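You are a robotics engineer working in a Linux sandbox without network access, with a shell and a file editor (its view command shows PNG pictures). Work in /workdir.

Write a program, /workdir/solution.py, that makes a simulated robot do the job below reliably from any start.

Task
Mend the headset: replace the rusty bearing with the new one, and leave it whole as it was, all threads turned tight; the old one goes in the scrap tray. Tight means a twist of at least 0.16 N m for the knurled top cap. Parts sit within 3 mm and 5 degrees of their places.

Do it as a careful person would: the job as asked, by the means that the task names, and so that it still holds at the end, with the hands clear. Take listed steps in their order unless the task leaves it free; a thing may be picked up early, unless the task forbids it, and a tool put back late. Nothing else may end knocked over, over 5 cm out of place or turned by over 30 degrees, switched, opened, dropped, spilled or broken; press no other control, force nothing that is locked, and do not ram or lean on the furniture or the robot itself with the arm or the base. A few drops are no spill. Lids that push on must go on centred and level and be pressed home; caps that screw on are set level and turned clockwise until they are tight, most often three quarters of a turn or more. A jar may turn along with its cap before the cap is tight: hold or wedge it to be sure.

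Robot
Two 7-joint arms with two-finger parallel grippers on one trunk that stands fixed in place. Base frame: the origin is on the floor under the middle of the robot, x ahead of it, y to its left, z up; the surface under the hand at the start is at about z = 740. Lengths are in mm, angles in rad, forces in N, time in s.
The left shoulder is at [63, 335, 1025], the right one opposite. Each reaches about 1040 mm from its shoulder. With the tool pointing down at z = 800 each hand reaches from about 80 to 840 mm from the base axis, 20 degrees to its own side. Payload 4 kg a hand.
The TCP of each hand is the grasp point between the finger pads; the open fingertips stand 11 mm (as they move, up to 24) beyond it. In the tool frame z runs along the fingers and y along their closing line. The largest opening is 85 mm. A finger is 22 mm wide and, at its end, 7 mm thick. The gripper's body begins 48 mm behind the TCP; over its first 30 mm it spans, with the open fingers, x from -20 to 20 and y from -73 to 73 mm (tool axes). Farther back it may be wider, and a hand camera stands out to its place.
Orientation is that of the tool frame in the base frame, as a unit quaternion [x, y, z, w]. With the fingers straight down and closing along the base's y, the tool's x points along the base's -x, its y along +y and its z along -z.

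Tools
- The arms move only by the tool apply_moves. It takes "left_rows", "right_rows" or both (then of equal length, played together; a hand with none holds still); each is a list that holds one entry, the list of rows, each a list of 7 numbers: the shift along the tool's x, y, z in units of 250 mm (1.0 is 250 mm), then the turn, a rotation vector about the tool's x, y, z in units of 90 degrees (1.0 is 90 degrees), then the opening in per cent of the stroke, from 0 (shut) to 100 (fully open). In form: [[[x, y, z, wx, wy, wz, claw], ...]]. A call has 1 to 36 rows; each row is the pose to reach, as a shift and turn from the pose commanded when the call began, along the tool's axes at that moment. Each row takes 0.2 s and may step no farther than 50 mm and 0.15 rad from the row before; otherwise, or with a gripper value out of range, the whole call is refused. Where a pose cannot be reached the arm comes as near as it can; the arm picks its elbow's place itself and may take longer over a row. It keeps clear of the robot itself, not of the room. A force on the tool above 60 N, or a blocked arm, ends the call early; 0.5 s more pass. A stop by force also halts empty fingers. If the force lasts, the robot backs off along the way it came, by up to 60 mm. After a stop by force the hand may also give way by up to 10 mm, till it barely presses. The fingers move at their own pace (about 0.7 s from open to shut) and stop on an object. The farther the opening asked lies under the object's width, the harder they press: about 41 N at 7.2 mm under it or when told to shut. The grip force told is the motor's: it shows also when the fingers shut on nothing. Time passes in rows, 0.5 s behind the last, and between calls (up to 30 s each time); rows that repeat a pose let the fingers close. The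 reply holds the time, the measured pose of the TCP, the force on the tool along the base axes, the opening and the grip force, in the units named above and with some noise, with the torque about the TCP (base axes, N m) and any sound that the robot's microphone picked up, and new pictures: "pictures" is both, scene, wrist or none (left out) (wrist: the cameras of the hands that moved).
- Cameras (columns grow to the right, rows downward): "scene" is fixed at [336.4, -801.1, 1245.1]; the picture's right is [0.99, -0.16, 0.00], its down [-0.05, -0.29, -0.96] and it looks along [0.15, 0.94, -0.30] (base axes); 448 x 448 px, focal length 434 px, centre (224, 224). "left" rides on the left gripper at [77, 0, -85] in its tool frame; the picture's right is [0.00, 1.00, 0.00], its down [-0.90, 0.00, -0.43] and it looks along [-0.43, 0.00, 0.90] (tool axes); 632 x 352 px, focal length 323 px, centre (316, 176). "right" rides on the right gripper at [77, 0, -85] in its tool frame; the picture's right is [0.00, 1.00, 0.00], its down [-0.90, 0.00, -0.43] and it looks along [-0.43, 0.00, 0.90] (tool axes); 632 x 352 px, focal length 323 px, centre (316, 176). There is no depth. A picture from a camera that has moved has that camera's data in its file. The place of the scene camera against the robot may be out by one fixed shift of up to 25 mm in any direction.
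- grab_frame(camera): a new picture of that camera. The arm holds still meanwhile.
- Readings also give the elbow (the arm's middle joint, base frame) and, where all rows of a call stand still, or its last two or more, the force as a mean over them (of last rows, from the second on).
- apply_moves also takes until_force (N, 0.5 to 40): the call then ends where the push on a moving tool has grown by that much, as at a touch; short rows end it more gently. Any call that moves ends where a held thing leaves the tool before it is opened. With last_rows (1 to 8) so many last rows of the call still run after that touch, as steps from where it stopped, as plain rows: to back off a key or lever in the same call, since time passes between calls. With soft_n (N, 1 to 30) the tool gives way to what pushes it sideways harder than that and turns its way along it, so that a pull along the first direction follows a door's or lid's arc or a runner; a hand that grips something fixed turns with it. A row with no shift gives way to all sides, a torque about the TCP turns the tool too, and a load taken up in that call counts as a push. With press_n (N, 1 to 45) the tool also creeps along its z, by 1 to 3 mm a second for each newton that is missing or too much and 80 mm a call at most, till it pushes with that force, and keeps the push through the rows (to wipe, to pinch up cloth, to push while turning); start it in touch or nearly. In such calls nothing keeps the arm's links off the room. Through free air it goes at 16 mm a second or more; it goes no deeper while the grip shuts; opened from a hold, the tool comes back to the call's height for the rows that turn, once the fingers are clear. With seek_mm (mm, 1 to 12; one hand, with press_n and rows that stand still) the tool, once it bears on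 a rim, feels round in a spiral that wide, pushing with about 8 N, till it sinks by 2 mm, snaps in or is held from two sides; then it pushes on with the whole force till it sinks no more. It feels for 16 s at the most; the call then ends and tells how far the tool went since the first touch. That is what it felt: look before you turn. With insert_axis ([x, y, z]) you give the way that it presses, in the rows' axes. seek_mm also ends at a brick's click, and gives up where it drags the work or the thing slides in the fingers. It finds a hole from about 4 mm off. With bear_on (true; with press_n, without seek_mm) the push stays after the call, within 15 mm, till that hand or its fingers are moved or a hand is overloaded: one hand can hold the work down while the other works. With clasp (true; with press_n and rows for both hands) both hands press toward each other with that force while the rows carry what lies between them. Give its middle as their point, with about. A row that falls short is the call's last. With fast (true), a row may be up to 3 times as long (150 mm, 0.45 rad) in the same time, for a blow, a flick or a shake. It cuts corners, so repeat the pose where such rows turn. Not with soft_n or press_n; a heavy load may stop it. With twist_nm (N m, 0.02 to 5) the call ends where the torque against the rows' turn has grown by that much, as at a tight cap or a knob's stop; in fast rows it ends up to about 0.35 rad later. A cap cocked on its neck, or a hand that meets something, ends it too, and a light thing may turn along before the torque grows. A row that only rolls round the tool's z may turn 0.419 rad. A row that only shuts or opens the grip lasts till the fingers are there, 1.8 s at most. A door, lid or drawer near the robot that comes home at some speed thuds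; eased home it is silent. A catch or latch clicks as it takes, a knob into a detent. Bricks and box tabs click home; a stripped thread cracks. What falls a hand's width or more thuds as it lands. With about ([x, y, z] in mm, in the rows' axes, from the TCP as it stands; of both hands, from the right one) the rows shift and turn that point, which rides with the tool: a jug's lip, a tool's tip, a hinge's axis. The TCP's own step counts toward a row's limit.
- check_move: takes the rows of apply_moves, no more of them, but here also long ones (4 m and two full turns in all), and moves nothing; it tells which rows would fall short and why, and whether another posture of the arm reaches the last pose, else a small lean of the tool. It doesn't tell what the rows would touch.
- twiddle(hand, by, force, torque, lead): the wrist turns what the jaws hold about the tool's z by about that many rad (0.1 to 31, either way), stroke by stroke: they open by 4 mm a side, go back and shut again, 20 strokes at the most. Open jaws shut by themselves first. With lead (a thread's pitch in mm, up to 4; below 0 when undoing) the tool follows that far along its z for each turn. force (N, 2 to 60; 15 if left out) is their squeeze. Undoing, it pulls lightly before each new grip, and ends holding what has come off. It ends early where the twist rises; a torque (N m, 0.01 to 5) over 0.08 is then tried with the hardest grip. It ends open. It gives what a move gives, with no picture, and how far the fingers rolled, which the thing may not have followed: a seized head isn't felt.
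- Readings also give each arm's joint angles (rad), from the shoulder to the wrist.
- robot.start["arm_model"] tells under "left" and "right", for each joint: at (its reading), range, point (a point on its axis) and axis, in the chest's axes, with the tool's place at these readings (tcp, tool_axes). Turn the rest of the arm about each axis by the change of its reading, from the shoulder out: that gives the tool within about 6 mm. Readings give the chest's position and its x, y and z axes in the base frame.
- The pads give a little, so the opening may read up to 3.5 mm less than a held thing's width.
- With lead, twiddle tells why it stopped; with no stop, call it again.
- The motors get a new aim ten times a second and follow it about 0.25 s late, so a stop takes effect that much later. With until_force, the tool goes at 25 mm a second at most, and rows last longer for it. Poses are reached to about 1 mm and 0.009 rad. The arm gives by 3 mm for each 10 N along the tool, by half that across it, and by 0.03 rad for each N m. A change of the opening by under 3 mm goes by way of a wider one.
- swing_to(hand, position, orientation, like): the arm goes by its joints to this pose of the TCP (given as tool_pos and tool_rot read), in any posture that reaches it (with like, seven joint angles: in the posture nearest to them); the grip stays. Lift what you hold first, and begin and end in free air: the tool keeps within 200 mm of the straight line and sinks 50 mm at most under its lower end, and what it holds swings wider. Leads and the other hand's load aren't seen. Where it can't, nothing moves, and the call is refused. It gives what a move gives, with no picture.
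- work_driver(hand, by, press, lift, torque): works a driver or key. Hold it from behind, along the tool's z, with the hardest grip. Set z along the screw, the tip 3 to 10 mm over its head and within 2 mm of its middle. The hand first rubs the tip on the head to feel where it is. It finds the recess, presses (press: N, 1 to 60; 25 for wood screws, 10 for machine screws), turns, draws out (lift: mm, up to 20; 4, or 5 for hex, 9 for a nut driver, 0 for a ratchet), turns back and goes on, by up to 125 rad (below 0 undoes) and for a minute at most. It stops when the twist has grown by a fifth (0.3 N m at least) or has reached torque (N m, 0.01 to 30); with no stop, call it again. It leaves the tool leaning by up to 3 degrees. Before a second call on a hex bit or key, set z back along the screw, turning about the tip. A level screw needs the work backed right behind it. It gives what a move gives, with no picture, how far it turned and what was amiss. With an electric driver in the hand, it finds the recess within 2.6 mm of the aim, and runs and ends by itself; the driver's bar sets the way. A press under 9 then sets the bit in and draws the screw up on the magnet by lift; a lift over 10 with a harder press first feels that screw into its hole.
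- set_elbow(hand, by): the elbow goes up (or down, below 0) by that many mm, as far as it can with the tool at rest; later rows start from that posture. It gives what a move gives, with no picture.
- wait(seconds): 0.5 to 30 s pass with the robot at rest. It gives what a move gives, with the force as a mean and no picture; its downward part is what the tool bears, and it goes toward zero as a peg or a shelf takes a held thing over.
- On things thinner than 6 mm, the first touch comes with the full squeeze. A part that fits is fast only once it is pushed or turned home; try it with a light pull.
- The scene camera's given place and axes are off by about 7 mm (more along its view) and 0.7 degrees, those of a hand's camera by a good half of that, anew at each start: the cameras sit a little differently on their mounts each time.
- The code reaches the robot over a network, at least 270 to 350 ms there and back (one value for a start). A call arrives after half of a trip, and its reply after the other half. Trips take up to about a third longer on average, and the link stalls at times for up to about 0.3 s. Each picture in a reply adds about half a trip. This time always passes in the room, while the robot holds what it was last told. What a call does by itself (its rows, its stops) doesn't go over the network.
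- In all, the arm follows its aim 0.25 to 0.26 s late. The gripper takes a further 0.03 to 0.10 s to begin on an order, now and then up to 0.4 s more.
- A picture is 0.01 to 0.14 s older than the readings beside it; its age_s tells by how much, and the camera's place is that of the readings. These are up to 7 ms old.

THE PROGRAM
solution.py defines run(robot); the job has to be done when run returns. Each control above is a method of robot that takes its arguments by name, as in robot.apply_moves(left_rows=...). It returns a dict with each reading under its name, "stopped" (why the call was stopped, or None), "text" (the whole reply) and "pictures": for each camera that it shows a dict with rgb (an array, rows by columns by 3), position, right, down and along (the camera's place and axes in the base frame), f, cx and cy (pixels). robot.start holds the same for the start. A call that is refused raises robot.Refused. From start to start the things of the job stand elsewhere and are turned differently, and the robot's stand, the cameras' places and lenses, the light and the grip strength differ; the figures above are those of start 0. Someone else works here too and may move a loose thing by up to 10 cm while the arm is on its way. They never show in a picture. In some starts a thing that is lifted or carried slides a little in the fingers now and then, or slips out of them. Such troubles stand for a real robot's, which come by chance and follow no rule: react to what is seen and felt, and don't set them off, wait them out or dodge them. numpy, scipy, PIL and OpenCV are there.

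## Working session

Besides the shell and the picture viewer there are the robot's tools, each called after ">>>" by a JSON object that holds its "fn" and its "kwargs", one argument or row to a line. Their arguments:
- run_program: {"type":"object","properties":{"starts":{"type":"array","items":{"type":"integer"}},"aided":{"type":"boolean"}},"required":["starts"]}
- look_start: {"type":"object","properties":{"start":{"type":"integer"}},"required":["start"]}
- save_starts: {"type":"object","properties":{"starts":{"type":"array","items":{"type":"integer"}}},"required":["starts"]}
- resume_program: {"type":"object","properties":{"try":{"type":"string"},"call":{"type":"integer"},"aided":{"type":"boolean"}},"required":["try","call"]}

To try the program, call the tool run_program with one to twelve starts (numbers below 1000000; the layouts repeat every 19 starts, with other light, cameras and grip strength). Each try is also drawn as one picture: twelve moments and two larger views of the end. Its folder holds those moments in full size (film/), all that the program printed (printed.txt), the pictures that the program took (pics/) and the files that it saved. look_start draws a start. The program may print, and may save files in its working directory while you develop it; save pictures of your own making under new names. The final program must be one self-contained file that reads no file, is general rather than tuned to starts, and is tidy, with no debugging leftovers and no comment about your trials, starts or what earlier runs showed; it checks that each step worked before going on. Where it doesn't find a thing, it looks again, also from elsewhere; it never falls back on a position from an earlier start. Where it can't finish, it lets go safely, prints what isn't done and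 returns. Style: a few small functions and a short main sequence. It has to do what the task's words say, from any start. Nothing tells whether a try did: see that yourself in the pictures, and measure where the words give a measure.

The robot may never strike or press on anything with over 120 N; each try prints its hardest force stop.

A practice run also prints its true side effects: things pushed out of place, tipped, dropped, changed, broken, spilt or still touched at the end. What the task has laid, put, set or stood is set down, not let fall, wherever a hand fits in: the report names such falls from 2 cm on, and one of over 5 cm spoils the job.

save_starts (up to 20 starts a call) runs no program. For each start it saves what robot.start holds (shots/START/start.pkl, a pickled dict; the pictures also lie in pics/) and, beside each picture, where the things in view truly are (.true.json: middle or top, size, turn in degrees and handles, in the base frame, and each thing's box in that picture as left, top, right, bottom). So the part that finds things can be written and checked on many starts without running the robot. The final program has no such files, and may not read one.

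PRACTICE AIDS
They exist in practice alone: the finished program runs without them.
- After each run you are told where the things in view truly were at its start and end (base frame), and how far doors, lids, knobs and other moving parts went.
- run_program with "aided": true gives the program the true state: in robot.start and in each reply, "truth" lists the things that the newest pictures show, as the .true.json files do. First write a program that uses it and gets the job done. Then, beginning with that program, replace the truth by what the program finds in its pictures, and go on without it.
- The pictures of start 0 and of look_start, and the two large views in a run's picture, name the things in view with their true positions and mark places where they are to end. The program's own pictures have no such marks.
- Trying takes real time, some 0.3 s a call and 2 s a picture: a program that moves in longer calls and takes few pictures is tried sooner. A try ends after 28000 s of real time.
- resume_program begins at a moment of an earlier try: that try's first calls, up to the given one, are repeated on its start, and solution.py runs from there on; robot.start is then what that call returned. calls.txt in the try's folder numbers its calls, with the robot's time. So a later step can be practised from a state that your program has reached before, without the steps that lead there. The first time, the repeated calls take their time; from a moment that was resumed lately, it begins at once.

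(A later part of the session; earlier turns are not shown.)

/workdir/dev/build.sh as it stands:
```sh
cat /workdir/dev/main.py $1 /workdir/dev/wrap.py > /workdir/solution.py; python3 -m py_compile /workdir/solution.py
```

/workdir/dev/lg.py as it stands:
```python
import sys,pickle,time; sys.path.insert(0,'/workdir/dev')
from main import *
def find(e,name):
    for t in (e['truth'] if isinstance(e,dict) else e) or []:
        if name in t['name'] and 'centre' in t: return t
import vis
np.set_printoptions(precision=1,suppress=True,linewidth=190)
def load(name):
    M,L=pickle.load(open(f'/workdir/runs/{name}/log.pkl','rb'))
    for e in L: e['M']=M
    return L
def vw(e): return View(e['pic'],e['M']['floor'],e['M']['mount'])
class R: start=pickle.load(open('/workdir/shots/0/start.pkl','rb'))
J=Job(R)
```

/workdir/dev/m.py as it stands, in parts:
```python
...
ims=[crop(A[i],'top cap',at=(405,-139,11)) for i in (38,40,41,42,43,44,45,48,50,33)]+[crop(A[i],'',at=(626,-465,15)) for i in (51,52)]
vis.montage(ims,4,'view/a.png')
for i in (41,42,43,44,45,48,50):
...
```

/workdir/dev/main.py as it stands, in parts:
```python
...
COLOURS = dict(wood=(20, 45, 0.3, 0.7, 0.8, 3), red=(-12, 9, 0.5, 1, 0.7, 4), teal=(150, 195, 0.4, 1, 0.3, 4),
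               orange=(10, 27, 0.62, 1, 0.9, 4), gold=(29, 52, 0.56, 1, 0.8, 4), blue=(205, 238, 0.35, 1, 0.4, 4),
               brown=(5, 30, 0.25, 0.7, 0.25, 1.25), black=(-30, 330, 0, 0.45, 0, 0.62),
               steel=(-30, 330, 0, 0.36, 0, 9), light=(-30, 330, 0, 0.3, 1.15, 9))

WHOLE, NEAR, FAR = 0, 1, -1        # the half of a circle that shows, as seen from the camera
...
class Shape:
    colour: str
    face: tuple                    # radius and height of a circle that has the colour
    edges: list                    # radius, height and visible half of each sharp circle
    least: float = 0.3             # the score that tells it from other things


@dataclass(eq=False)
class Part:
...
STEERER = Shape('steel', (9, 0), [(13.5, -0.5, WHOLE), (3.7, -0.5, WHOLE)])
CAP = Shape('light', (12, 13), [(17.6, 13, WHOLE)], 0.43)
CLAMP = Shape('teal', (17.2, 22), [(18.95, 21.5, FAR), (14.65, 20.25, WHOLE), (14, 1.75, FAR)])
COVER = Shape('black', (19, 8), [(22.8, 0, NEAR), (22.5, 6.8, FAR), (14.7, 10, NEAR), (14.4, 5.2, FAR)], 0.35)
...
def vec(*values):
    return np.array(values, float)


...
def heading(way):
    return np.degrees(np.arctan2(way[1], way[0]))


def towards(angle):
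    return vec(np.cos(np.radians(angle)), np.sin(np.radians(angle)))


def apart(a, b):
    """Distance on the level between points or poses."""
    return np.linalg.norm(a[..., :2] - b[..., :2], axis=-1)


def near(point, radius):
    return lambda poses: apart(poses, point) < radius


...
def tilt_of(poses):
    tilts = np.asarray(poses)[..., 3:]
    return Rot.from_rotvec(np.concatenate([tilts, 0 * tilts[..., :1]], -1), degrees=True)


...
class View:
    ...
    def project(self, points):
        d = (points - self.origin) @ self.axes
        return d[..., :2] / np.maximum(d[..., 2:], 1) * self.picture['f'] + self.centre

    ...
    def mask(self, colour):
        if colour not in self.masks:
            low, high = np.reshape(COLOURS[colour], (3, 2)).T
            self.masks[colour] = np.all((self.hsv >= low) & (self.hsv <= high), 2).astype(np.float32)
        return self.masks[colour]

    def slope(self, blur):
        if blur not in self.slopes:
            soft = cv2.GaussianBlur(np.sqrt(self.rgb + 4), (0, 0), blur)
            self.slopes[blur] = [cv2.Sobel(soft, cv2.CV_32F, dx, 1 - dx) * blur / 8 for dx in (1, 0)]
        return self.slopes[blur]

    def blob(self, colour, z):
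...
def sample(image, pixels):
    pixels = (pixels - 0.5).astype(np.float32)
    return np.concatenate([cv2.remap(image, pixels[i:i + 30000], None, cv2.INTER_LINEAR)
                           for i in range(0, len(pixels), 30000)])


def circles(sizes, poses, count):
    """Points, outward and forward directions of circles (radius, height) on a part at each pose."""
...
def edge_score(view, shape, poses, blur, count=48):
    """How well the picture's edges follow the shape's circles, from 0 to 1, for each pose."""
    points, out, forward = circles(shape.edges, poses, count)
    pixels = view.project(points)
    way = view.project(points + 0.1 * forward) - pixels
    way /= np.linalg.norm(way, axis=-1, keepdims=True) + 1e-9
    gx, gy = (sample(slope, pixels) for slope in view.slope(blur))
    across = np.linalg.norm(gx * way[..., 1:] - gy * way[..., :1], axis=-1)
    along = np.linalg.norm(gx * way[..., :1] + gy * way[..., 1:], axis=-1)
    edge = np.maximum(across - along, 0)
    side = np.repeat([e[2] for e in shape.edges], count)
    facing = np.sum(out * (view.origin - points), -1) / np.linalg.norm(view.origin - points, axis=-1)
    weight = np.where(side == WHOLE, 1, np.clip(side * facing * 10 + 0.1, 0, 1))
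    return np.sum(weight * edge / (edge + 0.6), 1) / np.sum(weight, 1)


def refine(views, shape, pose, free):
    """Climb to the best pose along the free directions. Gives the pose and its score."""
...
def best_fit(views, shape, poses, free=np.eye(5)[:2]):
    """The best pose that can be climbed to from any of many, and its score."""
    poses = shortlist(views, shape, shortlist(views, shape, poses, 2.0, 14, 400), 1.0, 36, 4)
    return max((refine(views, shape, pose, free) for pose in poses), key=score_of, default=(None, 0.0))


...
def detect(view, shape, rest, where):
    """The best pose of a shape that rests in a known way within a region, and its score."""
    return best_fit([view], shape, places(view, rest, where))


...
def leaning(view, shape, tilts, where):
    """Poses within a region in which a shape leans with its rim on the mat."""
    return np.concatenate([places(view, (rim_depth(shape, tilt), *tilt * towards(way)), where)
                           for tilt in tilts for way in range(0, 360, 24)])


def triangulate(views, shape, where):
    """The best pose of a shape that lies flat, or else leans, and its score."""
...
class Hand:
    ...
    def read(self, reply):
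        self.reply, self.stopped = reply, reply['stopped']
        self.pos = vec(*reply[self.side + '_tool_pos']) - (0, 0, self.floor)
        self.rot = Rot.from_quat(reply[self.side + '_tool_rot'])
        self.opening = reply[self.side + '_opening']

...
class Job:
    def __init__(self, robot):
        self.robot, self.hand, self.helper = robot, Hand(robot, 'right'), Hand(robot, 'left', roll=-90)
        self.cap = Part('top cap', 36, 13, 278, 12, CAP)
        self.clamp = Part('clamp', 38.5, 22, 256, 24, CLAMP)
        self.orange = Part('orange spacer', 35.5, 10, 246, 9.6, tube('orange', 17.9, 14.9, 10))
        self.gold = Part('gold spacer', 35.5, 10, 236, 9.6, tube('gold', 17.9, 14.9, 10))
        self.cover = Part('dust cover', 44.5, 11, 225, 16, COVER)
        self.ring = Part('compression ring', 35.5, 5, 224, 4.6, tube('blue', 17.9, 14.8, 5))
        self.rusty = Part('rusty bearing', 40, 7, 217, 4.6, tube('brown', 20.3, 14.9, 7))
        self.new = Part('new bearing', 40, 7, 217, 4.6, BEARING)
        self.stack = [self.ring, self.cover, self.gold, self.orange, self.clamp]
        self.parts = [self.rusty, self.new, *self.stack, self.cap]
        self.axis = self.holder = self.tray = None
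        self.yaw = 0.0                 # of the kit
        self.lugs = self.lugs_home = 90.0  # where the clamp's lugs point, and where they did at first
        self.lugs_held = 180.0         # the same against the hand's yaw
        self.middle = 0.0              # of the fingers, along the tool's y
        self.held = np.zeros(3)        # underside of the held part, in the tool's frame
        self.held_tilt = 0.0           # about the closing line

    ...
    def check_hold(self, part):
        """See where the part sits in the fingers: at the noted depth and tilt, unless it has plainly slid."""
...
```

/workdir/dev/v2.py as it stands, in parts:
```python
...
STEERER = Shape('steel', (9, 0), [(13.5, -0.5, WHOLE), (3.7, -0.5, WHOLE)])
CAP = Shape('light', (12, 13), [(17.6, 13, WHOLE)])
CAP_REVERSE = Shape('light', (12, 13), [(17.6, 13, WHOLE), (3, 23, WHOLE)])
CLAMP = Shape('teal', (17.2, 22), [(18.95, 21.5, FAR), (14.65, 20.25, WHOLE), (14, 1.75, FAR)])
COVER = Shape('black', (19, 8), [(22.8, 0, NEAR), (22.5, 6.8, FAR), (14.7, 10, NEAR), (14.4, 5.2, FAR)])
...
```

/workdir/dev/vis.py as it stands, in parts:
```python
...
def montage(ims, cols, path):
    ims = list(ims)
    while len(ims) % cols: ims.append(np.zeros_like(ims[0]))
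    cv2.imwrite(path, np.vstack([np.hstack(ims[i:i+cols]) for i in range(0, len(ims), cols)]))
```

View /workdir/runs/032_start110/film.png

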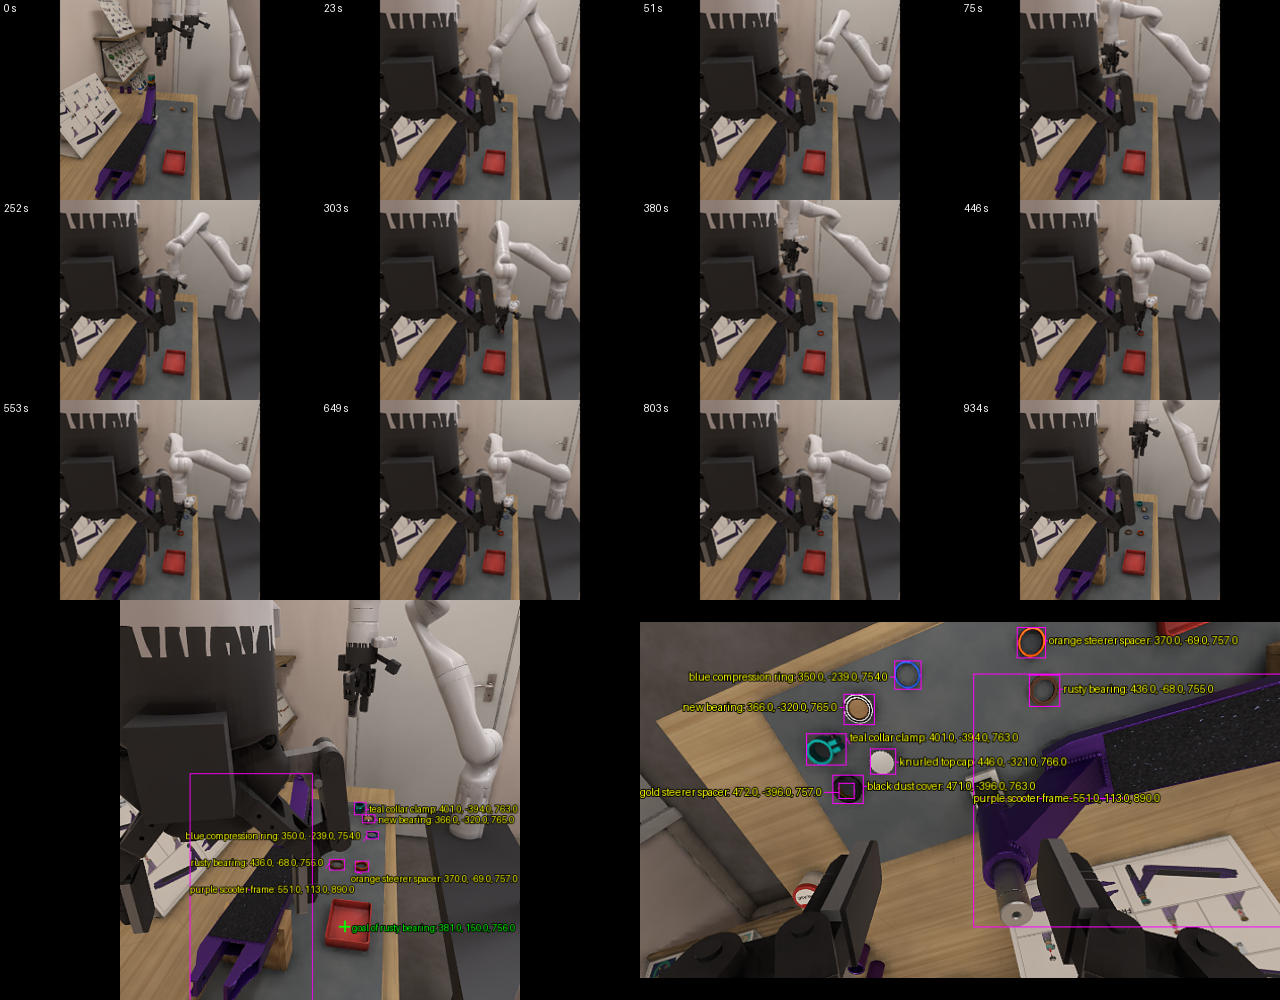

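```bash
cd /workdir; awk '/> put_on\(top cap/{c++} c>=1' runs/032_start107/trace.txt | cut -c1-170 | sed -n 1,90p
```

```text
 > put_on(top cap)
  #207 t713.2    [504.2, -87.6, 267.0] [-19.8, -0.2] F 3.2  op 25.8 row 10 : the held thing left the tool  PIC52
 < put_on = False
 > feel_top(top cap)
  #208 t716.2    [651.0, -90.0, 315.6] [-19.8, 0.1] F 0.7  op 33.1   PIC53
  #209 t717.7    [650.8, -88.7, 321.8] [-20.3, -0.0] F 1.3  op 33.1   PIC54
  #210 t720.6   until_f=5 [650.4, -88.0, 301.0] [-20.0, -0.1] F 1.1  op 33.1 row 8 : TOUCH  
 < feel_top = 277.88
 #211 t722.1    [650.5, -88.0, 300.8] [-20.0, 0.4] F 0.4  op 50.2   
 #212 t723.2    [650.9, -87.7, 319.3] [-19.9, -0.0] F 2.3  op 50.2   
 > pick_up(top cap)
  > locate(top cap)
   #213 t726.2    [501.1, -89.6, 240.9] [-20.0, -0.2] F 0.2  op 85.2   PIC55
   < guess = [439.0, -61.7, 0.0, 0.0, 0.0]
   > examine(top cap,[439.0, -61.7, 0.0, 0.0, 0.0])
    #214 t728.8    [421.3, -111.2, 98.3] [-20.0, -0.2] F 0.9  op 85.2   PIC56
    #215 t730.7    [453.3, -15.7, 99.6] [-19.9, -0.2] F 0.5  op 85.2   PIC57
    < triangulate((view,view),light,where) = ([438.7, -61.7, 0.0, 0.0, 0.0],0.77)
   < examine = True
     pose [438.7, -61.7, 0.0, 0.0, 0.0] flipped True TRUE None
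  #216 t734.9    [436.4, -62.3, 72.9] [-20.0, 0.2] F 0.9  op 50.0   
  #217 t737.8   until_f=8 [440.2, -60.9, 23.8] [-20.0, 0.3] F 0.3  op 50.0   
  #218 t739.0    [440.1, -62.4, 22.4] [-20.0, -0.2] F 0.9  op 50.0   
  #219 t740.3    [439.2, -61.5, 22.6] [-20.0, -0.2] F 0.5  op 50.0   
  #220 t741.8    [439.3, -61.7, 23.0] [-20.0, -0.3] F 1.3  op 36.2   
  #221 t743.2    [439.0, -61.7, 73.1] [-19.9, -0.1] F 1.0  op 36.2   
 < pick_up = True
 > turn_over(top cap)
  #222 t746.4    [490.0, -20.5, 209.5] [-90.2, 0.0] F 1.0  op 36.2   
  #223 t749.9    [490.2, -19.4, 210.0] [-90.0, 90.1] F 1.1  op 36.2   PIC58
    held [0.6, 0.0, 23.1] tilt 0.00
  #224 t756.3 L   [488.5, 54.8, 212.6] [-180.1, -26.6] F 1.3  op 54.3   
  #225 t758.9 L  until_f=6 [489.6, 12.5, 210.7] [-36.7, -90.5] F 0.6  op 54.3   
  #226 t760.5 L   [489.8, 11.6, 209.4] [-63.4, -90.2] F 2.4  op 35.5   
  #227 t762.0    [490.5, -19.7, 210.1] [-90.1, 90.1] F 0.6  op 54.6   
  #228 t763.6    [490.9, -81.6, 208.8] [-89.9, 90.0] F 1.2  op 54.6   
  #229 t767.5    [501.4, -288.5, 219.6] [-19.7, -0.2] F 0.6  op 54.6   
  #230 t768.9  set_e hand=right by=300 [501.4, -288.7, 218.7] [-19.8, -0.1] F 0.1  op 54.6   
  #231 t772.9 L   [482.2, -46.2, 55.1] [-180.2, 0.0] F 0.7  op 35.5   
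  #232 t776.0 L  until_f=3 [480.8, -44.1, 31.1] [-180.2, -0.1] F 0.6  op 35.5 row 11 (left hand): TOUCH  
  #233 t777.5 L   [480.8, -44.1, 31.1] [-180.2, -0.1] F 0.8  op 50.5   
  #234 t783.4 L   [423.3, 589.8, 449.7] [-249.9, 0.2] F 0.8  op 50.1   
  #235 t784.4 L   [430.6, 590.1, 450.7] [-249.7, 0.1] F 0.8  op 50.3   
 > pick_up(top cap)
  > locate(top cap)
   #236 t787.4    [479.6, -44.0, 78.8] [-19.9, -0.0] F 0.8  op 50.6   PIC59
   < confirm = False
     pose [480.6, -43.9, 10.0, 0.0, 0.0] flipped False TRUE None
   > examine(top cap,[480.6, -43.9, 10.0, 0.0, 0.0])
    #237 t789.2    [464.6, -89.9, 100.5] [-19.9, 0.0] F 0.8  op 85.2   PIC60
    #238 t791.3    [499.3, 3.6, 100.5] [-20.0, 0.0] F 0.9  op 85.2   PIC61
    < triangulate((view,view),light,where) = (None,0.00)
   < examine = False
     pose None flipped False TRUE None
   #239 t794.6    [501.2, -90.5, 240.4] [-20.0, -0.1] F 0.9  op 85.2   PIC62
   < guess = [611.8, -98.8, 9.6, -3.4, 32.8]
   > examine(top cap,[611.8, -98.8, 9.6, -3.4, 32.8])
    #240 t800.6    [518.6, -118.1, 100.6] [-20.0, 0.0] F 1.3  op 85.2   PIC63
    #241 t802.6    [553.3, -26.1, 100.0] [-20.0, 0.0] F 1.2  op 85.2   PIC64
    < triangulate((view,view),light,where) = ([612.0, -91.1, 6.0, -2.9, 19.0],0.34)
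   < examine = False
     pose None flipped False TRUE None
   < guess = [444.0, 7.5, 0.0, 0.0, 0.0]
   > examine(top cap,[444.0, 7.5, 0.0, 0.0, 0.0])
    #242 t811.0    [426.0, -38.2, 100.4] [-20.0, -0.1] F 0.8  op 85.2   PIC65
    #243 t812.9    [460.3, 55.1, 97.6] [-20.0, -0.0] F 0.8  op 85.2   PIC66
    < triangulate((view,view),light,where) = ([442.8, 11.2, 3.0, 11.8, -0.4],0.20)
   < examine = False
     pose None flipped False TRUE None
   #244 t816.9    [458.1, 89.5, 211.7] [-20.0, 0.0] F 0.4  op 85.2   PIC67
   < guess = [609.6, -93.0, 9.6, -16.5, 28.6]
   > examine(top cap,[609.6, -93.0, 9.6, -16.5, 28.6])
    #245 t824.1    [519.2, -112.1, 100.2] [-20.0, -0.0] F 0.7  op 85.2   PIC68
    #246 t826.0    [552.4, -19.9, 99.5] [-20.0, -0.0] F 0.8  op 85.2   PIC69
    < triangulate((view,view),light,where) = ([628.6, -100.5, 0.0, 0.0, 0.0],0.18)
   < examine = False
     pose None flipped False TRUE None
   #247 t835.8    [481.4, -257.1, 209.2] [-20.0, 0.0] F 1.8  op 85.2   PIC70
   #248 t843.0    [500.2, 3.5, 89.6] [-20.0, -24.7] F 0.6  op 85.2   PIC71
   #249 t851.1    [500.2, 191.8, 90.3] [-20.0, -25.1] F 0.2  op 85.2   PIC72
   #250 t863.5    [505.8, -90.1, 200.1] [-156.5, -0.1] F 0.9  op 85.2   
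   #251 t869.2    [661.8, -219.7, 199.9] [-270.0, 0.2] F 1.2  op 85.2   PIC73
   < guess = [648.7, -63.4, 0.0, 0.0, 0.0]
   > examine(top cap,[648.7, -63.4, 0.0, 0.0, 0.0])
   < examine = False
     pose None flipped False TRUE None
   #252 t884.4    [502.1, 190.4, 149.6] [-290.0, -0.1] F 1.3  op 85.2   PIC74
   #253 t897.2    [537.2, -139.4, 320.1] [-154.9, -10.2] F 0.5  op 85.2   
   #254 t901.9    [570.2, -189.5, 321.2] [-19.9, -20.1] F 1.2  op 85.2   PIC75
   #255 t908.9    [531.1, -238.9, 248.2] [-119.9, -0.2] F 0.5  op 85.2   PIC76
```

```bash
cd /workdir; cat > dev/a.py <<'E'
from lg import *
L=load('032_start107')
ims=[]
for i in (59,60,61,62,65,66,67,70,71):
    e=L[i]; im=e['pic']['rgb'][...,::-1].copy()
    cv2.putText(im,str(i),(5,20),0,0.7,(0,255,255),2)
    ims.append(im)
vis.montage(ims,3,'view/a.png')
E
python3 dev/a.py
```

```text
(no output)
```

View /workdir/view/a.png

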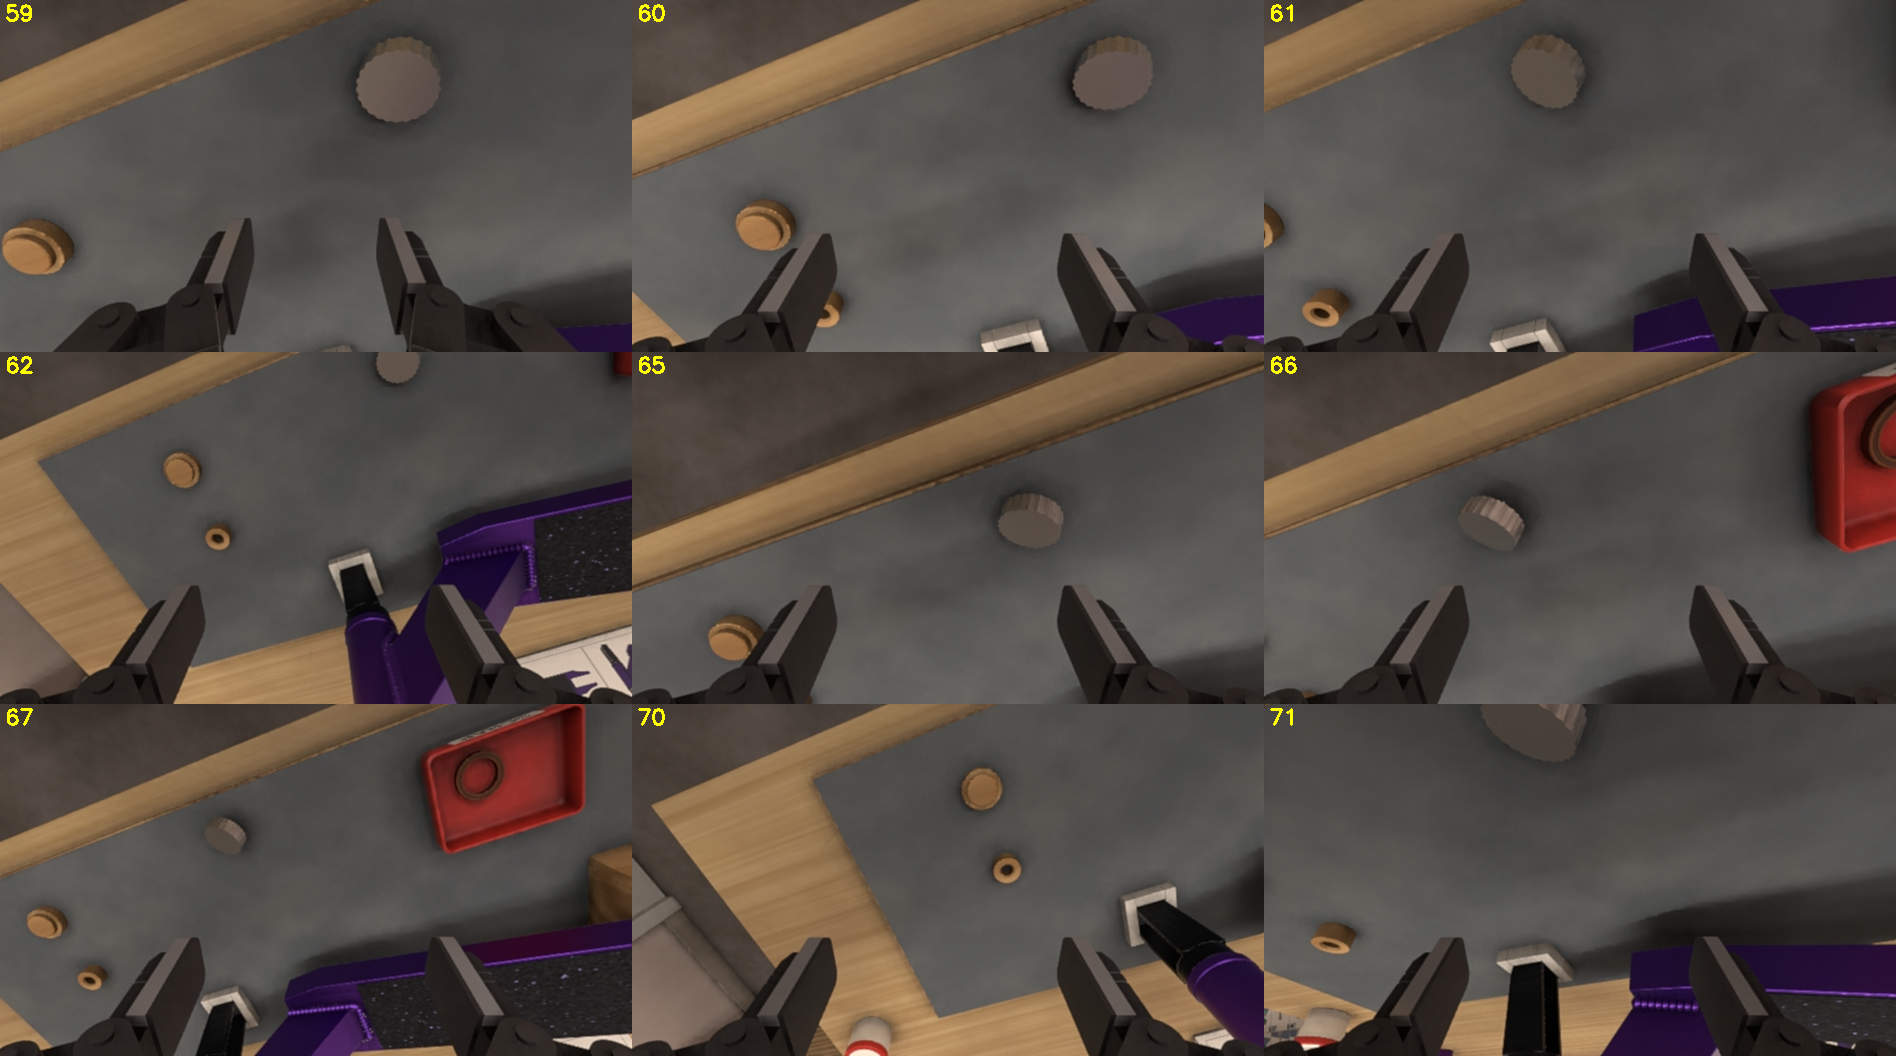

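```bash
cd /workdir; cat > dev/capset.py <<'E'
from lg import *
import re,glob
S=Shape('steel',(12,13),[(17.6,13,WHOLE)])
out=[]
def add(run,idx,fit,xy):
    L=load(run); V={i:vw(L[i]) for i in idx}
    vs=[V[i] for i in fit]
    pose,s=best_fit(vs,S,leaning(vs[-1],S,[35],near(vec(*xy),12)),np.diag((1,1,1,3,3)))
    print(run,pose,round(s,2))
    for i in idx:
        v=V[i]; px=v.project(pose[:3]+(0,0,10))
        if 15<px[0]<617 and 15<px[1]<337: out.append((run,i,pose))
add('026_start2',range(38,51),(38,39,40,45,48,43),(405,-139))
add('032_start107',range(59,80),(59,60,61,65,66),(441,10))
add('028_start59',range(17,20),(17,18,19),(437,-200))
L=load('027_start2')
groups={}
for i,e in enumerate(L):
    t=find(e,'top cap')
    if t and 30<t['tilt']<40 and e['opening']>45 and any('locate' in c for c in e['ctx']): groups.setdefault(tuple(t['centre'][:2]),[]).append(i)
for xy,idx in groups.items(): add('027_start2',idx,idx[-3:],xy)
pickle.dump(out,open('/workdir/dev/capset.pkl','wb'))
E
python3 dev/capset.py; cat > dev/a.py <<'E'
from lg import *
np.set_printoptions(precision=2)
D=pickle.load(open('dev/capset.pkl','rb')); LL={r:load(r) for r in {d[0] for d in D}}
for r,i,pose in D:
    v=vw(LL[r][i])
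    p2,_=refine([v],Shape('steel',(12,13),[(17.6,13,WHOLE)]),pose,np.eye(5)[:2])
    hs=sample(v.hsv,v.project(circles([CAP.face],p2[None],16)[0]))[0]
    ring=sample(v.hsv,v.project(circles([(40,0)],np.r_[pose[:2],0,0,0][None],32)[0]))[0]
    n=tilt_of(pose).apply((0,0,1)); s=v.origin-pose[:3]
    print(r[4:],i,'d',int(np.linalg.norm(s)),'cos',(n@s/np.linalg.norm(s)).round(2),'edge',edge_score(v,CAP,p2[None],1.0).round(2),'cap',np.median(hs,0),'mat',np.median(ring,0)[1:],np.percentile(ring[:,1],75).round(2))
E
python3 dev/a.py
```

```text
026_start2 [ 403.2 -139.2    9.7   21.5   26.6] 0.62
032_start107 [439.9  11.2  10.3  28.1  21.5] 0.35
028_start59 [ 436.9 -200.2   10.2  -26.4  -20.9] 0.81
027_start2 [ 400.7 -139.8   10.2   33.3   14.4] 0.7
027_start2 [ 485.2 -283.5   10.6   28.5  -20.2] 0.7
027_start2 [398.5 -86.8  10.1 -13.4 -29.6] 0.83
027_start2 [397.6 -66.7   9.8 -30.7 -12.9] 0.78
start2 38 d 173 cos 0.82 edge [0.62] cap [24.23  0.21  1.61] mat [0.01 0.98] 0.01
start2 39 d 208 cos 0.78 edge [0.62] cap [23.68  0.2   1.64] mat [0.01 1.  ] 0.02
start2 40 d 180 cos 0.81 edge [0.55] cap [25.87  0.21  1.39] mat [0.01 1.01] 0.01
start2 41 d 332 cos 0.61 edge [0.36] cap [25.52  0.17  1.14] mat [0.01 1.01] 0.01
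start2 42 d 404 cos 0.23 edge [0.52] cap [30.39  0.12  0.88] mat [0.02 1.07] 0.07
start2 43 d 197 cos 0.62 edge [0.54] cap [25.85  0.22  1.35] mat [0.01 0.95] 0.02
start2 44 d 198 cos 0.52 edge [0.36] cap [28.23  0.15  1.06] mat [0.01 0.99] 0.02
start2 45 d 316 cos 0.72 edge [0.68] cap [25.27  0.21  1.5 ] mat [0.01 0.98] 0.02
start2 46 d 243 cos -0.0 edge [0.26] cap [20.75  0.08  1.62] mat [0.01 1.03] 0.02
start2 48 d 352 cos 1.0 edge [0.72] cap [23.8   0.13  1.67] mat [0.01 1.06] 0.02
start107 59 d 161 cos 0.78 edge [0.36] cap [18.58  0.17  1.22] mat [0.02 0.87] 0.02
start107 60 d 198 cos 0.81 edge [0.45] cap [11.93  0.15  1.08] mat [0.02 0.87] 0.03
start107 61 d 179 cos 0.72 edge [0.4] cap [26.99  0.19  1.12] mat [0.01 0.9 ] 0.02
start107 65 d 199 cos 0.62 edge [0.4] cap [25.29  0.16  1.08] mat [0.03 0.93] 0.04
start107 66 d 196 cos 0.46 edge [0.3] cap [31.38  0.1   1.  ] mat [0.02 0.98] 0.04
start107 67 d 312 cos 0.53 edge [0.28] cap [28.58  0.17  1.04] mat [0.02 0.98] 0.03
start107 73 d 470 cos 0.95 edge [0.14] cap [24.79  0.21  0.44] mat [0.25 0.51] 0.32
start107 79 d 305 cos 0.91 edge [0.22] cap [19.93  0.17  0.4 ] mat [0.19 0.76] 0.36
start59 17 d 368 cos 1.0 edge [0.83] cap [229.1    0.07   2.38] mat [0.01 0.99] 0.02
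start59 18 d 207 cos 0.85 edge [0.78] cap [20.25  0.15  2.35] mat [0.02 0.91] 0.03
start59 19 d 206 cos 1.0 edge [0.82] cap [232.15   0.05   2.72] mat [0.02 1.  ] 0.03
start2 18 d 173 cos 0.88 edge [0.51] cap [25.74  0.21  1.36] mat [0.01 0.99] 0.01
start2 19 d 207 cos 0.9 edge [0.62] cap [25.38  0.19  1.68] mat [0.01 0.99] 0.02
start2 20 d 177 cos 0.81 edge [0.48] cap [25.54  0.22  1.35] mat [0.01 1.02] 0.01
start2 21 d 336 cos 0.59 edge [0.33] cap [25.5   0.23  1.15] mat [0.01 1.04] 0.02
start2 22 d 200 cos 0.69 edge [0.52] cap [26.43  0.21  1.29] mat [0.02 0.96] 0.02
start2 23 d 200 cos 0.47 edge [0.23] cap [27.05  0.19  1.  ] mat [0.01 1.  ] 0.02
start2 24 d 402 cos 0.16 edge [0.45] cap [29.59  0.1   0.82] mat [0.01 1.06] 0.04
start2 25 d 194 cos 0.51 edge [0.26] cap [25.8   0.21  1.03] mat [0.02 0.98] 0.03
start2 26 d 236 cos 0.25 edge [0.27] cap [27.54  0.12  1.  ] mat [0.01 1.08] 0.01
start2 27 d 315 cos 0.83 edge [0.65] cap [26.47  0.2   1.41] mat [0.01 0.99] 0.02
start2 28 d 219 cos 0.97 edge [0.73] cap [20.05  0.09  2.05] mat [0.01 1.1 ] 0.02
start2 29 d 225 cos 0.97 edge [0.73] cap [22.79  0.17  1.75] mat [0.01 0.93] 0.02
start2 33 d 215 cos 0.58 edge [0.17] cap [22.18  0.18  0.47] mat [0.02 0.87] 0.03
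start2 34 d 222 cos 0.75 edge [0.7] cap [25.92  0.18  1.67] mat [0.01 0.93] 0.02
start2 35 d 247 cos 0.46 edge [0.2] cap [19.34  0.17  0.82] mat [0.01 0.92] 0.02
start2 36 d 417 cos 0.5 edge [0.23] cap [18.76  0.19  0.46] mat [0.01 0.93] 0.03
start2 37 d 302 cos 0.3 edge [0.09] cap [23.36  0.23  0.34] mat [0.15 0.66] 0.22
start2 39 d 533 cos 0.22 edge [0.11] cap [25.58  0.16  0.68] mat [0.13 0.62] 0.17
start2 40 d 532 cos 0.21 edge [0.14] cap [27.19  0.18  0.88] mat [0.15 0.88] 0.17
start2 41 d 340 cos 0.79 edge [0.73] cap [28.39  0.15  1.67] mat [0.01 0.97] 0.03
start2 42 d 195 cos 0.92 edge [0.72] cap [27.39  0.14  1.65] mat [0.01 0.91] 0.01
start2 43 d 198 cos 0.64 edge [0.67] cap [28.45  0.16  1.65] mat [0.01 0.95] 0.02
start2 50 d 329 cos 0.94 edge [0.83] cap [19.86  0.08  2.38] mat [0.01 0.98] 0.02
start2 51 d 203 cos 0.95 edge [0.84] cap [22.31  0.09  2.46] mat [0.01 0.9 ] 0.02
start2 52 d 201 cos 0.96 edge [0.84] cap [195.43   0.04   2.85] mat [0.01 0.9 ] 0.02
start2 59 d 326 cos 0.87 edge [0.81] cap [20.85  0.16  2.26] mat [0.01 0.97] 0.02
start2 60 d 198 cos 0.82 edge [0.74] cap [20.66  0.18  1.99] mat [0.01 0.9 ] 0.02
start2 61 d 202 cos 0.99 edge [0.8] cap [17.23  0.08  2.5 ] mat [0.01 0.91] 0.02
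```

```bash
cd /workdir; python3 - <<'E'
p='dev/main.py'; s=open(p).read()
def rep(a,b):
    global s
    assert s.count(a)==1,(s.count(a),a)
    s=s.replace(a,b)
rep('''steel=(-30, 330, 0, 0.36, 0, 9), light=(-30, 330, 0, 0.3, 1.15, 9))''',
    '''steel=(-30, 330, 0, 0.36, 0, 9), light=(-30, 330, 0, 0.3, 1.15, 9),
               silver=[(-30, 330, 0, 0.3, 1.2, 9), (-10, 45, 0.08, 0.3, 0.8, 9)])''')
rep('''            low, high = np.reshape(COLOURS[colour], (3, 2)).T
            self.masks[colour] = np.all((self.hsv >= low) & (self.hsv <= high), 2).astype(np.float32)
''','''            fits = [np.all((self.hsv >= ranges[:, 0]) & (self.hsv <= ranges[:, 1]), 2)
                    for ranges in np.reshape(COLOURS[colour], (-1, 3, 2))]
            self.masks[colour] = np.any(fits, 0).astype(np.float32)
''')
rep('''    def slope(self, blur):
        if blur not in self.slopes:
            soft = cv2.GaussianBlur(np.sqrt(self.rgb + 4), (0, 0), blur)
            self.slopes[blur] = [cv2.Sobel(soft, cv2.CV_32F, dx, 1 - dx) * blur / 8 for dx in (1, 0)]
        return self.slopes[blur]
''','''    def slope(self, blur, tint):
        if (blur, tint) not in self.slopes:
            soft = cv2.GaussianBlur(np.sqrt(self.rgb + 4), (0, 0), blur)
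            soft = np.dstack([soft, tint * np.clip(soft[..., 0] - soft[..., 2], -0.5, 1.5)]) if tint else soft
            self.slopes[blur, tint] = [cv2.Sobel(soft, cv2.CV_32F, dx, 1 - dx) * blur / 8 for dx in (1, 0)]
        return self.slopes[blur, tint]
''')
rep("view.slope(blur))","view.slope(blur, shape.tint))")
rep('''    least: float = 0.3             # the score that tells it from other things
''','''    least: float = 0.3             # the score that tells it from other things
    tint: float = 0.0              # extra weight on changes of colour, for a thing that mirrors the room
''')
rep('''CAP = Shape('light', (12, 13), [(17.6, 13, WHOLE)], 0.43)
''','''CAP = Shape('light', (12, 13), [(17.6, 13, WHOLE)])
LOOSE_CAP = Shape('silver', CAP.face, CAP.edges, 0.45, 4)
''')
rep("Part('top cap', 36, 13, 278, 12, CAP)","Part('top cap', 36, 13, 278, 12, LOOSE_CAP)")
open(p,'w').write(s)
E
cat > dev/a.py <<'E'
from lg import *
np.set_printoptions(precision=2)
D=pickle.load(open('dev/capset.pkl','rb')); LL={r:load(r) for r in {d[0] for d in D}}
for r,i,pose in D:
    v=vw(LL[r][i]); n=tilt_of(pose).apply((0,0,1)); s=v.origin-pose[:3]
    c=n@s/np.linalg.norm(s)
    if c<0.38 or edge_score(v,CAP,pose[None],1.0)>0.6: continue
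    o=[]
    for tint in (0,3,5,8):
        o.append(refine([v],Shape('silver',CAP.face,CAP.edges,0.4,tint),pose,np.eye(5)[:2])[1])
    print(r[4:],i,'cos',c.round(2),np.array(o))
for r,pr,xy in [('026_start2',(43,44),(404,-139)),('032_start107',(65,66),(441,10)),('032_start107',(60,61),(441,10)),('027_start2',(22,23),(401,-140)),
   ('026_start2',(43,44),(511,-90)),('026_start2',(40,44),(511,-90)),('032_start107',(63,64),(611,-98)),('032_start107',(68,69),(611,-93))]:
    vs=[vw(LL[r][i]) for i in pr]
    print(r,pr,[(lambda a:(a[0],round(float(a[1]),2)))(triangulate(vs,Shape('silver',CAP.face,CAP.edges,0.4,t),near(vec(*xy),25))) for t in (3,6)])
E
python3 dev/a.py
```

```text
start2 40 cos 0.81 [0.55 0.62 0.68 0.75]
start2 41 cos 0.61 [0.36 0.43 0.5  0.58]
start2 43 cos 0.62 [0.54 0.59 0.65 0.72]
start2 44 cos 0.52 [0.36 0.43 0.5  0.57]
start107 59 cos 0.78 [0.36 0.39 0.43 0.48]
start107 60 cos 0.81 [0.45 0.5  0.55 0.61]
start107 61 cos 0.72 [0.4  0.46 0.53 0.6 ]
start107 65 cos 0.62 [0.4  0.47 0.53 0.59]
start107 66 cos 0.46 [0.3  0.39 0.46 0.54]
start107 67 cos 0.53 [0.28 0.4  0.48 0.56]
start107 73 cos 0.95 [0.06 0.06 0.06 0.07]
start107 79 cos 0.91 [0.12 0.12 0.13 0.12]
start2 18 cos 0.88 [0.51 0.57 0.64 0.71]
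start2 20 cos 0.81 [0.48 0.56 0.63 0.71]
start2 21 cos 0.59 [0.33 0.49 0.58 0.67]
start2 22 cos 0.69 [0.52 0.58 0.64 0.71]
start2 23 cos 0.47 [0.23 0.37 0.45 0.53]
start2 25 cos 0.51 [0.26 0.4  0.48 0.57]
start2 33 cos 0.58 [0.09 0.1  0.1  0.11]
start2 35 cos 0.46 [0.14 0.16 0.18 0.2 ]
start2 36 cos 0.5 [0.   0.   0.04 0.05]
026_start2 (43, 44) [(array([ 403.63, -138.82,    9.36,   21.76,   26.98]), 0.52), (array([ 403.66, -138.8 ,    9.43,   21.76,   26.79]), 0.6)]
032_start107 (65, 66) [(array([442.12,  11.2 ,   4.27,  11.59,  -0.73]), 0.42), (array([442.41,  11.21,   4.21,  11.38,  -1.88]), 0.53)]
032_start107 (60, 61) [(array([440.2 ,  10.79,  10.05,  27.01,  20.98]), 0.48), (array([440.33,  10.79,  10.11,  27.2 ,  20.98]), 0.57)]
027_start2 (22, 23) [(array([ 399.83, -139.79,   10.11,   30.41,   17.45]), 0.51), (array([ 399.85, -139.88,   10.11,   30.22,   17.26]), 0.61)]
026_start2 (43, 44) [(array([510.49, -89.22,   6.15,   2.82,  18.23]), 0.33), (array([526.18, -84.8 ,   0.  ,   0.  ,   0.  ]), 0.24)]
026_start2 (40, 44) [(array([511.48, -92.12,   6.21,  -2.15,  23.09]), 0.34), (array([528.13, -84.7 ,   0.  ,   0.  ,   0.  ]), 0.21)]
032_start107 (63, 64) [(array([611.27, -91.1 ,   6.83,  -2.34,  19.72]), 0.38), (array([610.62, -95.57,   8.43, -11.44,  26.73]), 0.26)]
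032_start107 (68, 69) [(array([ 627.96, -100.34,    0.  ,    0.  ,    0.  ]), 0.19), (array([ 627.21, -100.78,    0.  ,    0.  ,    0.  ]), 0.22)]
```

```bash
cd /workdir; cat > dev/a.py <<'E'
from lg import *
np.set_printoptions(precision=1)
cases=[('026_start2',(43,44),(404,-139)),('026_start2',(39,40),(404,-139)),('032_start107',(65,66),(441,10)),('032_start107',(60,61),(441,10)),('027_start2',(22,23),(401,-140)),('027_start2',(28,29),(401,-140)),('027_start2',(42,43),(486,-284)),
   ('032_start107',(56,57),(439,-62)),('026_start2',(34,35),(430,-130)),
   ('026_start2',(43,44),(511,-90)),('026_start2',(40,44),(511,-90)),('032_start107',(63,64),(611,-98)),('032_start107',(68,69),(611,-93)),('026_start2',(43,44),(365,-220)),('026_start2',(39,40),(445,-220)),('032_start107',(60,61),(466,-220))]
LL={r:load(r) for r in {d[0] for d in cases}}
for r,pr,xy in cases:
    vs=[vw(LL[r][i]) for i in pr]
    print(r[4:],pr,[(lambda a:(a[0],round(float(a[1]),2)))(triangulate(vs,Shape('silver',CAP.face,e,0.4,6),near(vec(*xy),25))) for e in (CAP.edges,CAP.edges+[(17.8,0,NEAR)])])
E
python3 dev/a.py | sed 's/array//g'
```

```text
start2 (43, 44) [(([ 403.7, -138.8,    9.4,   21.8,   26.8]), 0.6), (([ 403.8, -139.1,    9.2,   21.8,   27. ]), 0.6)]
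start2 (39, 40) [(([ 403.5, -139.1,    9.6,   21.6,   25.5]), 0.72), (([ 403.9, -139.2,    9.6,   21.2,   24.9]), 0.59)]
start107 (65, 66) [(([442.4,  11.2,   4.2,  11.4,  -1.9]), 0.53), (([440.2,  10.8,  10.3,  28.2,  20.5]), 0.57)]
start107 (60, 61) [(([440.3,  10.8,  10.1,  27.2,  21. ]), 0.57), (([440.4,  10.7,  10.1,  27.2,  20.8]), 0.59)]
start2 (22, 23) [(([ 399.9, -139.9,   10.1,   30.2,   17.3]), 0.61), (([ 400.5, -139.8,    9.9,   30.8,   16.5]), 0.59)]
start2 (28, 29) [(([ 399.5, -141.1,   10.7,   28. ,   22.2]), 0.76), (([ 401.6, -141.4,   11.7,   29.5,   13. ]), 0.72)]
start2 (42, 43) [(([ 485.1, -283.5,   10.7,   28.5,  -19.9]), 0.73), (([ 485.4, -284. ,   10.5,   27.8,  -20.8]), 0.65)]
start107 (56, 57) [(([438.7, -61.7,   0. ,   0. ,   0. ]), 0.79), (([438.9, -61.8,   0. ,   0. ,   0. ]), 0.68)]
start2 (34, 35) [(None, 0.0), (None, 0.0)]
start2 (43, 44) [(([526.2, -84.8,   0. ,   0. ,   0. ]), 0.24), (([536., -85.,  -0.,   0.,   0.]), 0.2)]
start2 (40, 44) [(([528.1, -84.7,   0. ,   0. ,   0. ]), 0.21), (([511.6, -92.3,   6.2,  -2.7,  23.1]), 0.27)]
start107 (63, 64) [(([610.6, -95.6,   8.4, -11.4,  26.7]), 0.26), (([ 637.2, -100.4,    0. ,    0. ,    0. ]), 0.19)]
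start107 (68, 69) [(([ 627.2, -100.8,    0. ,    0. ,    0. ]), 0.22), (([636.6, -84.1,   0. ,   0. ,   0. ]), 0.2)]
start2 (43, 44) [(([ 364.5, -222.2,    5.1,   -9.6,  -12.8]), 0.41), (([ 366. , -222.2,    7.6,  -18. ,  -22.6]), 0.39)]
start2 (39, 40) [(([ 443.1, -215.6,   10. ,    0. ,    0. ]), 0.04), (([ 443.3, -215.8,   10. ,    0. ,    0. ]), 0.04)]
start107 (60, 61) [(([ 483.3, -201.5,   10.8,  -33.8,   23.3]), 0.1), (([ 488.6, -198. ,   14.6,  -14.6,   16.7]), 0.1)]
```

```bash
cd /workdir; sed -i "s/LOOSE_CAP = Shape('silver', CAP.face, CAP.edges, 0.45, 4)/LOOSE_CAP = Shape('silver', CAP.face, CAP.edges + [(17.8, 0, NEAR)], 0.45, 6)/" dev/main.py; cat > dev/a.py <<'E'
from lg import *
import glob
np.set_printoptions(precision=1)
class FH:
    def __init__(s,e):
        s.e=e; s.pos=vec(*e['pos'])-(0,0,e['M']['floor']); s.rot=Rot.from_quat(e['rot'])
        _,ac,al=s.rot.as_matrix().T; yw=heading(ac)-90; s.goal=vec(*s.pos,yw,heading((-al[2],-al[:2]@towards(yw))))
    def view(s): return vw(s.e)
for d in sorted(glob.glob('/workdir/runs/032_*'))+sorted(glob.glob('/workdir/runs/028_*')):
    r=d.split('/')[-1]; L=load(r); o=[]
    for i,e in enumerate(L):
        c=' '.join(e['ctx'])
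        if 'top cap' not in c or 'examine' in c or 'turn' in c: continue
        v=vw(e)
        if 34<e['opening']<37.5 and 'feel' not in c:
            res=[]
            for sh in (CAP,LOOSE_CAP):
                J.hand=FH(e); J.held=vec(0,0,20.3); J.held_tilt=0; J.cap.shape=sh; J.check_hold(J.cap); res.append(np.r_[J.held,J.held_tilt])
            o.append(f'H{res[0]}d{res[1]-res[0]}'.replace('  ',' '))
        elif 45<e['opening']<52 and e['pos'][2]<850:
            w=near(vec(*e['pos']),6); a=detect(v,CAP,(14,0,0),w); b=detect(v,LOOSE_CAP,(14,0,0),w)
            if a[0] is not None and b[0] is not None: o.append(f'C{a[1]:.2f}/{b[1]:.2f} {apart(a[0],b[0]):.1f}')
    print(r[9:],' '.join(o))
E
python3 dev/a.py
```

```text
101 H[ 0.2 -0.4 22.2 0. ]d[-0.8 0.  0.7 0. ] C0.71/0.62 0.5 C0.71/0.62 0.5 H[-1.5 -0.1 22.6 0. ]d[-0.8 0.2 1.  0. ]
102 H[ 1.6 -0.9 20.3 0. ]d[-1.8 -0.  1.8 0. ] C0.69/0.62 0.8 C0.70/0.62 0.8 H[-0.2 -0.6 20.3 0. ]d[-0.3 -0.1 0.  0. ]
103 H[ 1.7 0.4 20.3 0. ]d[-1.9 0.  2.1 0. ] C0.72/0.62 0.6 C0.72/0.63 0.5 H[-0.6 0.1 20.3 0. ]d[-2.  0.  3.1 0. ]
104 H[-0.3 -0.9 22.  0. ]d[-0.8 -0.  0.5 0. ] C0.70/0.62 0.9 C0.70/0.62 1.0 H[ 0.1 -1.1 20.3 0. ]d[-0.4 0.1 0.  0. ]
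105 H[ 1.3 0.1 20.3 0. ]d[-2.4 -0.  2.5 0. ] C0.70/0.63 0.6 C0.71/0.64 0.5 H[-0.3 0.5 20.3 0. ]d[-2.1 -0.  3.  0. ]
106 H[ 0.9 -1.4 20.3 0. ]d[-2.2 0.  2.3 0. ] C0.71/0.62 0.1 C0.71/0.62 0.2 H[ 0.8 -1.1 20.3 0. ]d[-1.6 0.1 1.8 0. ]
107 H[ 1.4 0.4 20.3 0. ]d[-0.3 -0.  0.  0. ] C0.69/0.60 0.5 C0.68/0.61 0.4
108 H[ 0.7 1.2 20.3 0. ]d[-0.4 -0.  0.  0. ] C0.71/0.63 0.5 C0.72/0.64 0.5 H[ 0.5 1. 20.3 0. ]d[-0.2 0. -0.  0. ]
109 H[ 0.6 -0.3 20.3 0. ]d[-1.8 -0.1 2.  0. ] C0.72/0.64 0.3 C0.72/0.63 0.3 H[ 1. -0.1 20.3 0. ]d[-1.8 0.1 2.2 0. ]
110 H[-0.5 0.7 22.  0. ]d[-0.7 -0.  0.6 0. ] C0.70/0.64 0.3
111 H[ 0.4 0.8 20.3 0. ]d[-1.8 0.  2.  0. ] C0.76/0.64 0.6 C0.76/0.65 0.5 H[-0.1 0.7 20.3 0. ]d[-1.5 0.1 1.8 0. ]
112 H[-0.8 -0.1 20.3 0. ]d[-0.4 0.1 0.  0. ] C0.69/0.62 0.6
23 H[ 1.9 0. 20.3 0. ]d[-1.9 -0.  1.9 0. ] C0.70/0.65 0.4 C0.70/0.63 0.3 H[-0.7 -0.1 20.3 0. ]d[-0.3 -0. -0.  0. ]
27 H[ 1.  0.6 22.1 0. ]d[-0.7 -0.1 0.4 0. ] C0.72/0.65 0.5 C0.74/0.65 0.4 H[ 0.4 0.6 20.3 0. ]d[-1.3 0.1 1.7 0. ]
35 H[-0.2 -0.6 27.4 0. ]d[-1.1 0.1 0.9 0. ] C0.73/0.64 0.5
39 H[-0.1 -0.3 22.  0. ]d[-0.9 0.  0.6 0. ] C0.71/0.64 0.7 C0.72/0.64 0.7 H[-1. -0.1 20.3 0. ]d[-1.2 -0.1 2.  0. ]
43 H[-0.4 -0.6 27.9 0. ]d[-0.8 -0.  0.7 0. ] C0.71/0.61 0.1 C0.71/0.62 0.4 H[-0.1 -0.7 20.3 0. ]d[-1.8 0.1 2.4 0. ]
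59 H[ -3.7  0.4 20.7 -38.6]d[0. 0. 0.2 0.5] C0.78/0.79 0.1 C0.73/0.64 0.6 H[ 0.6 0.3 20.3 0. ]d[-1.9 -0.  1.8 0. ]
```

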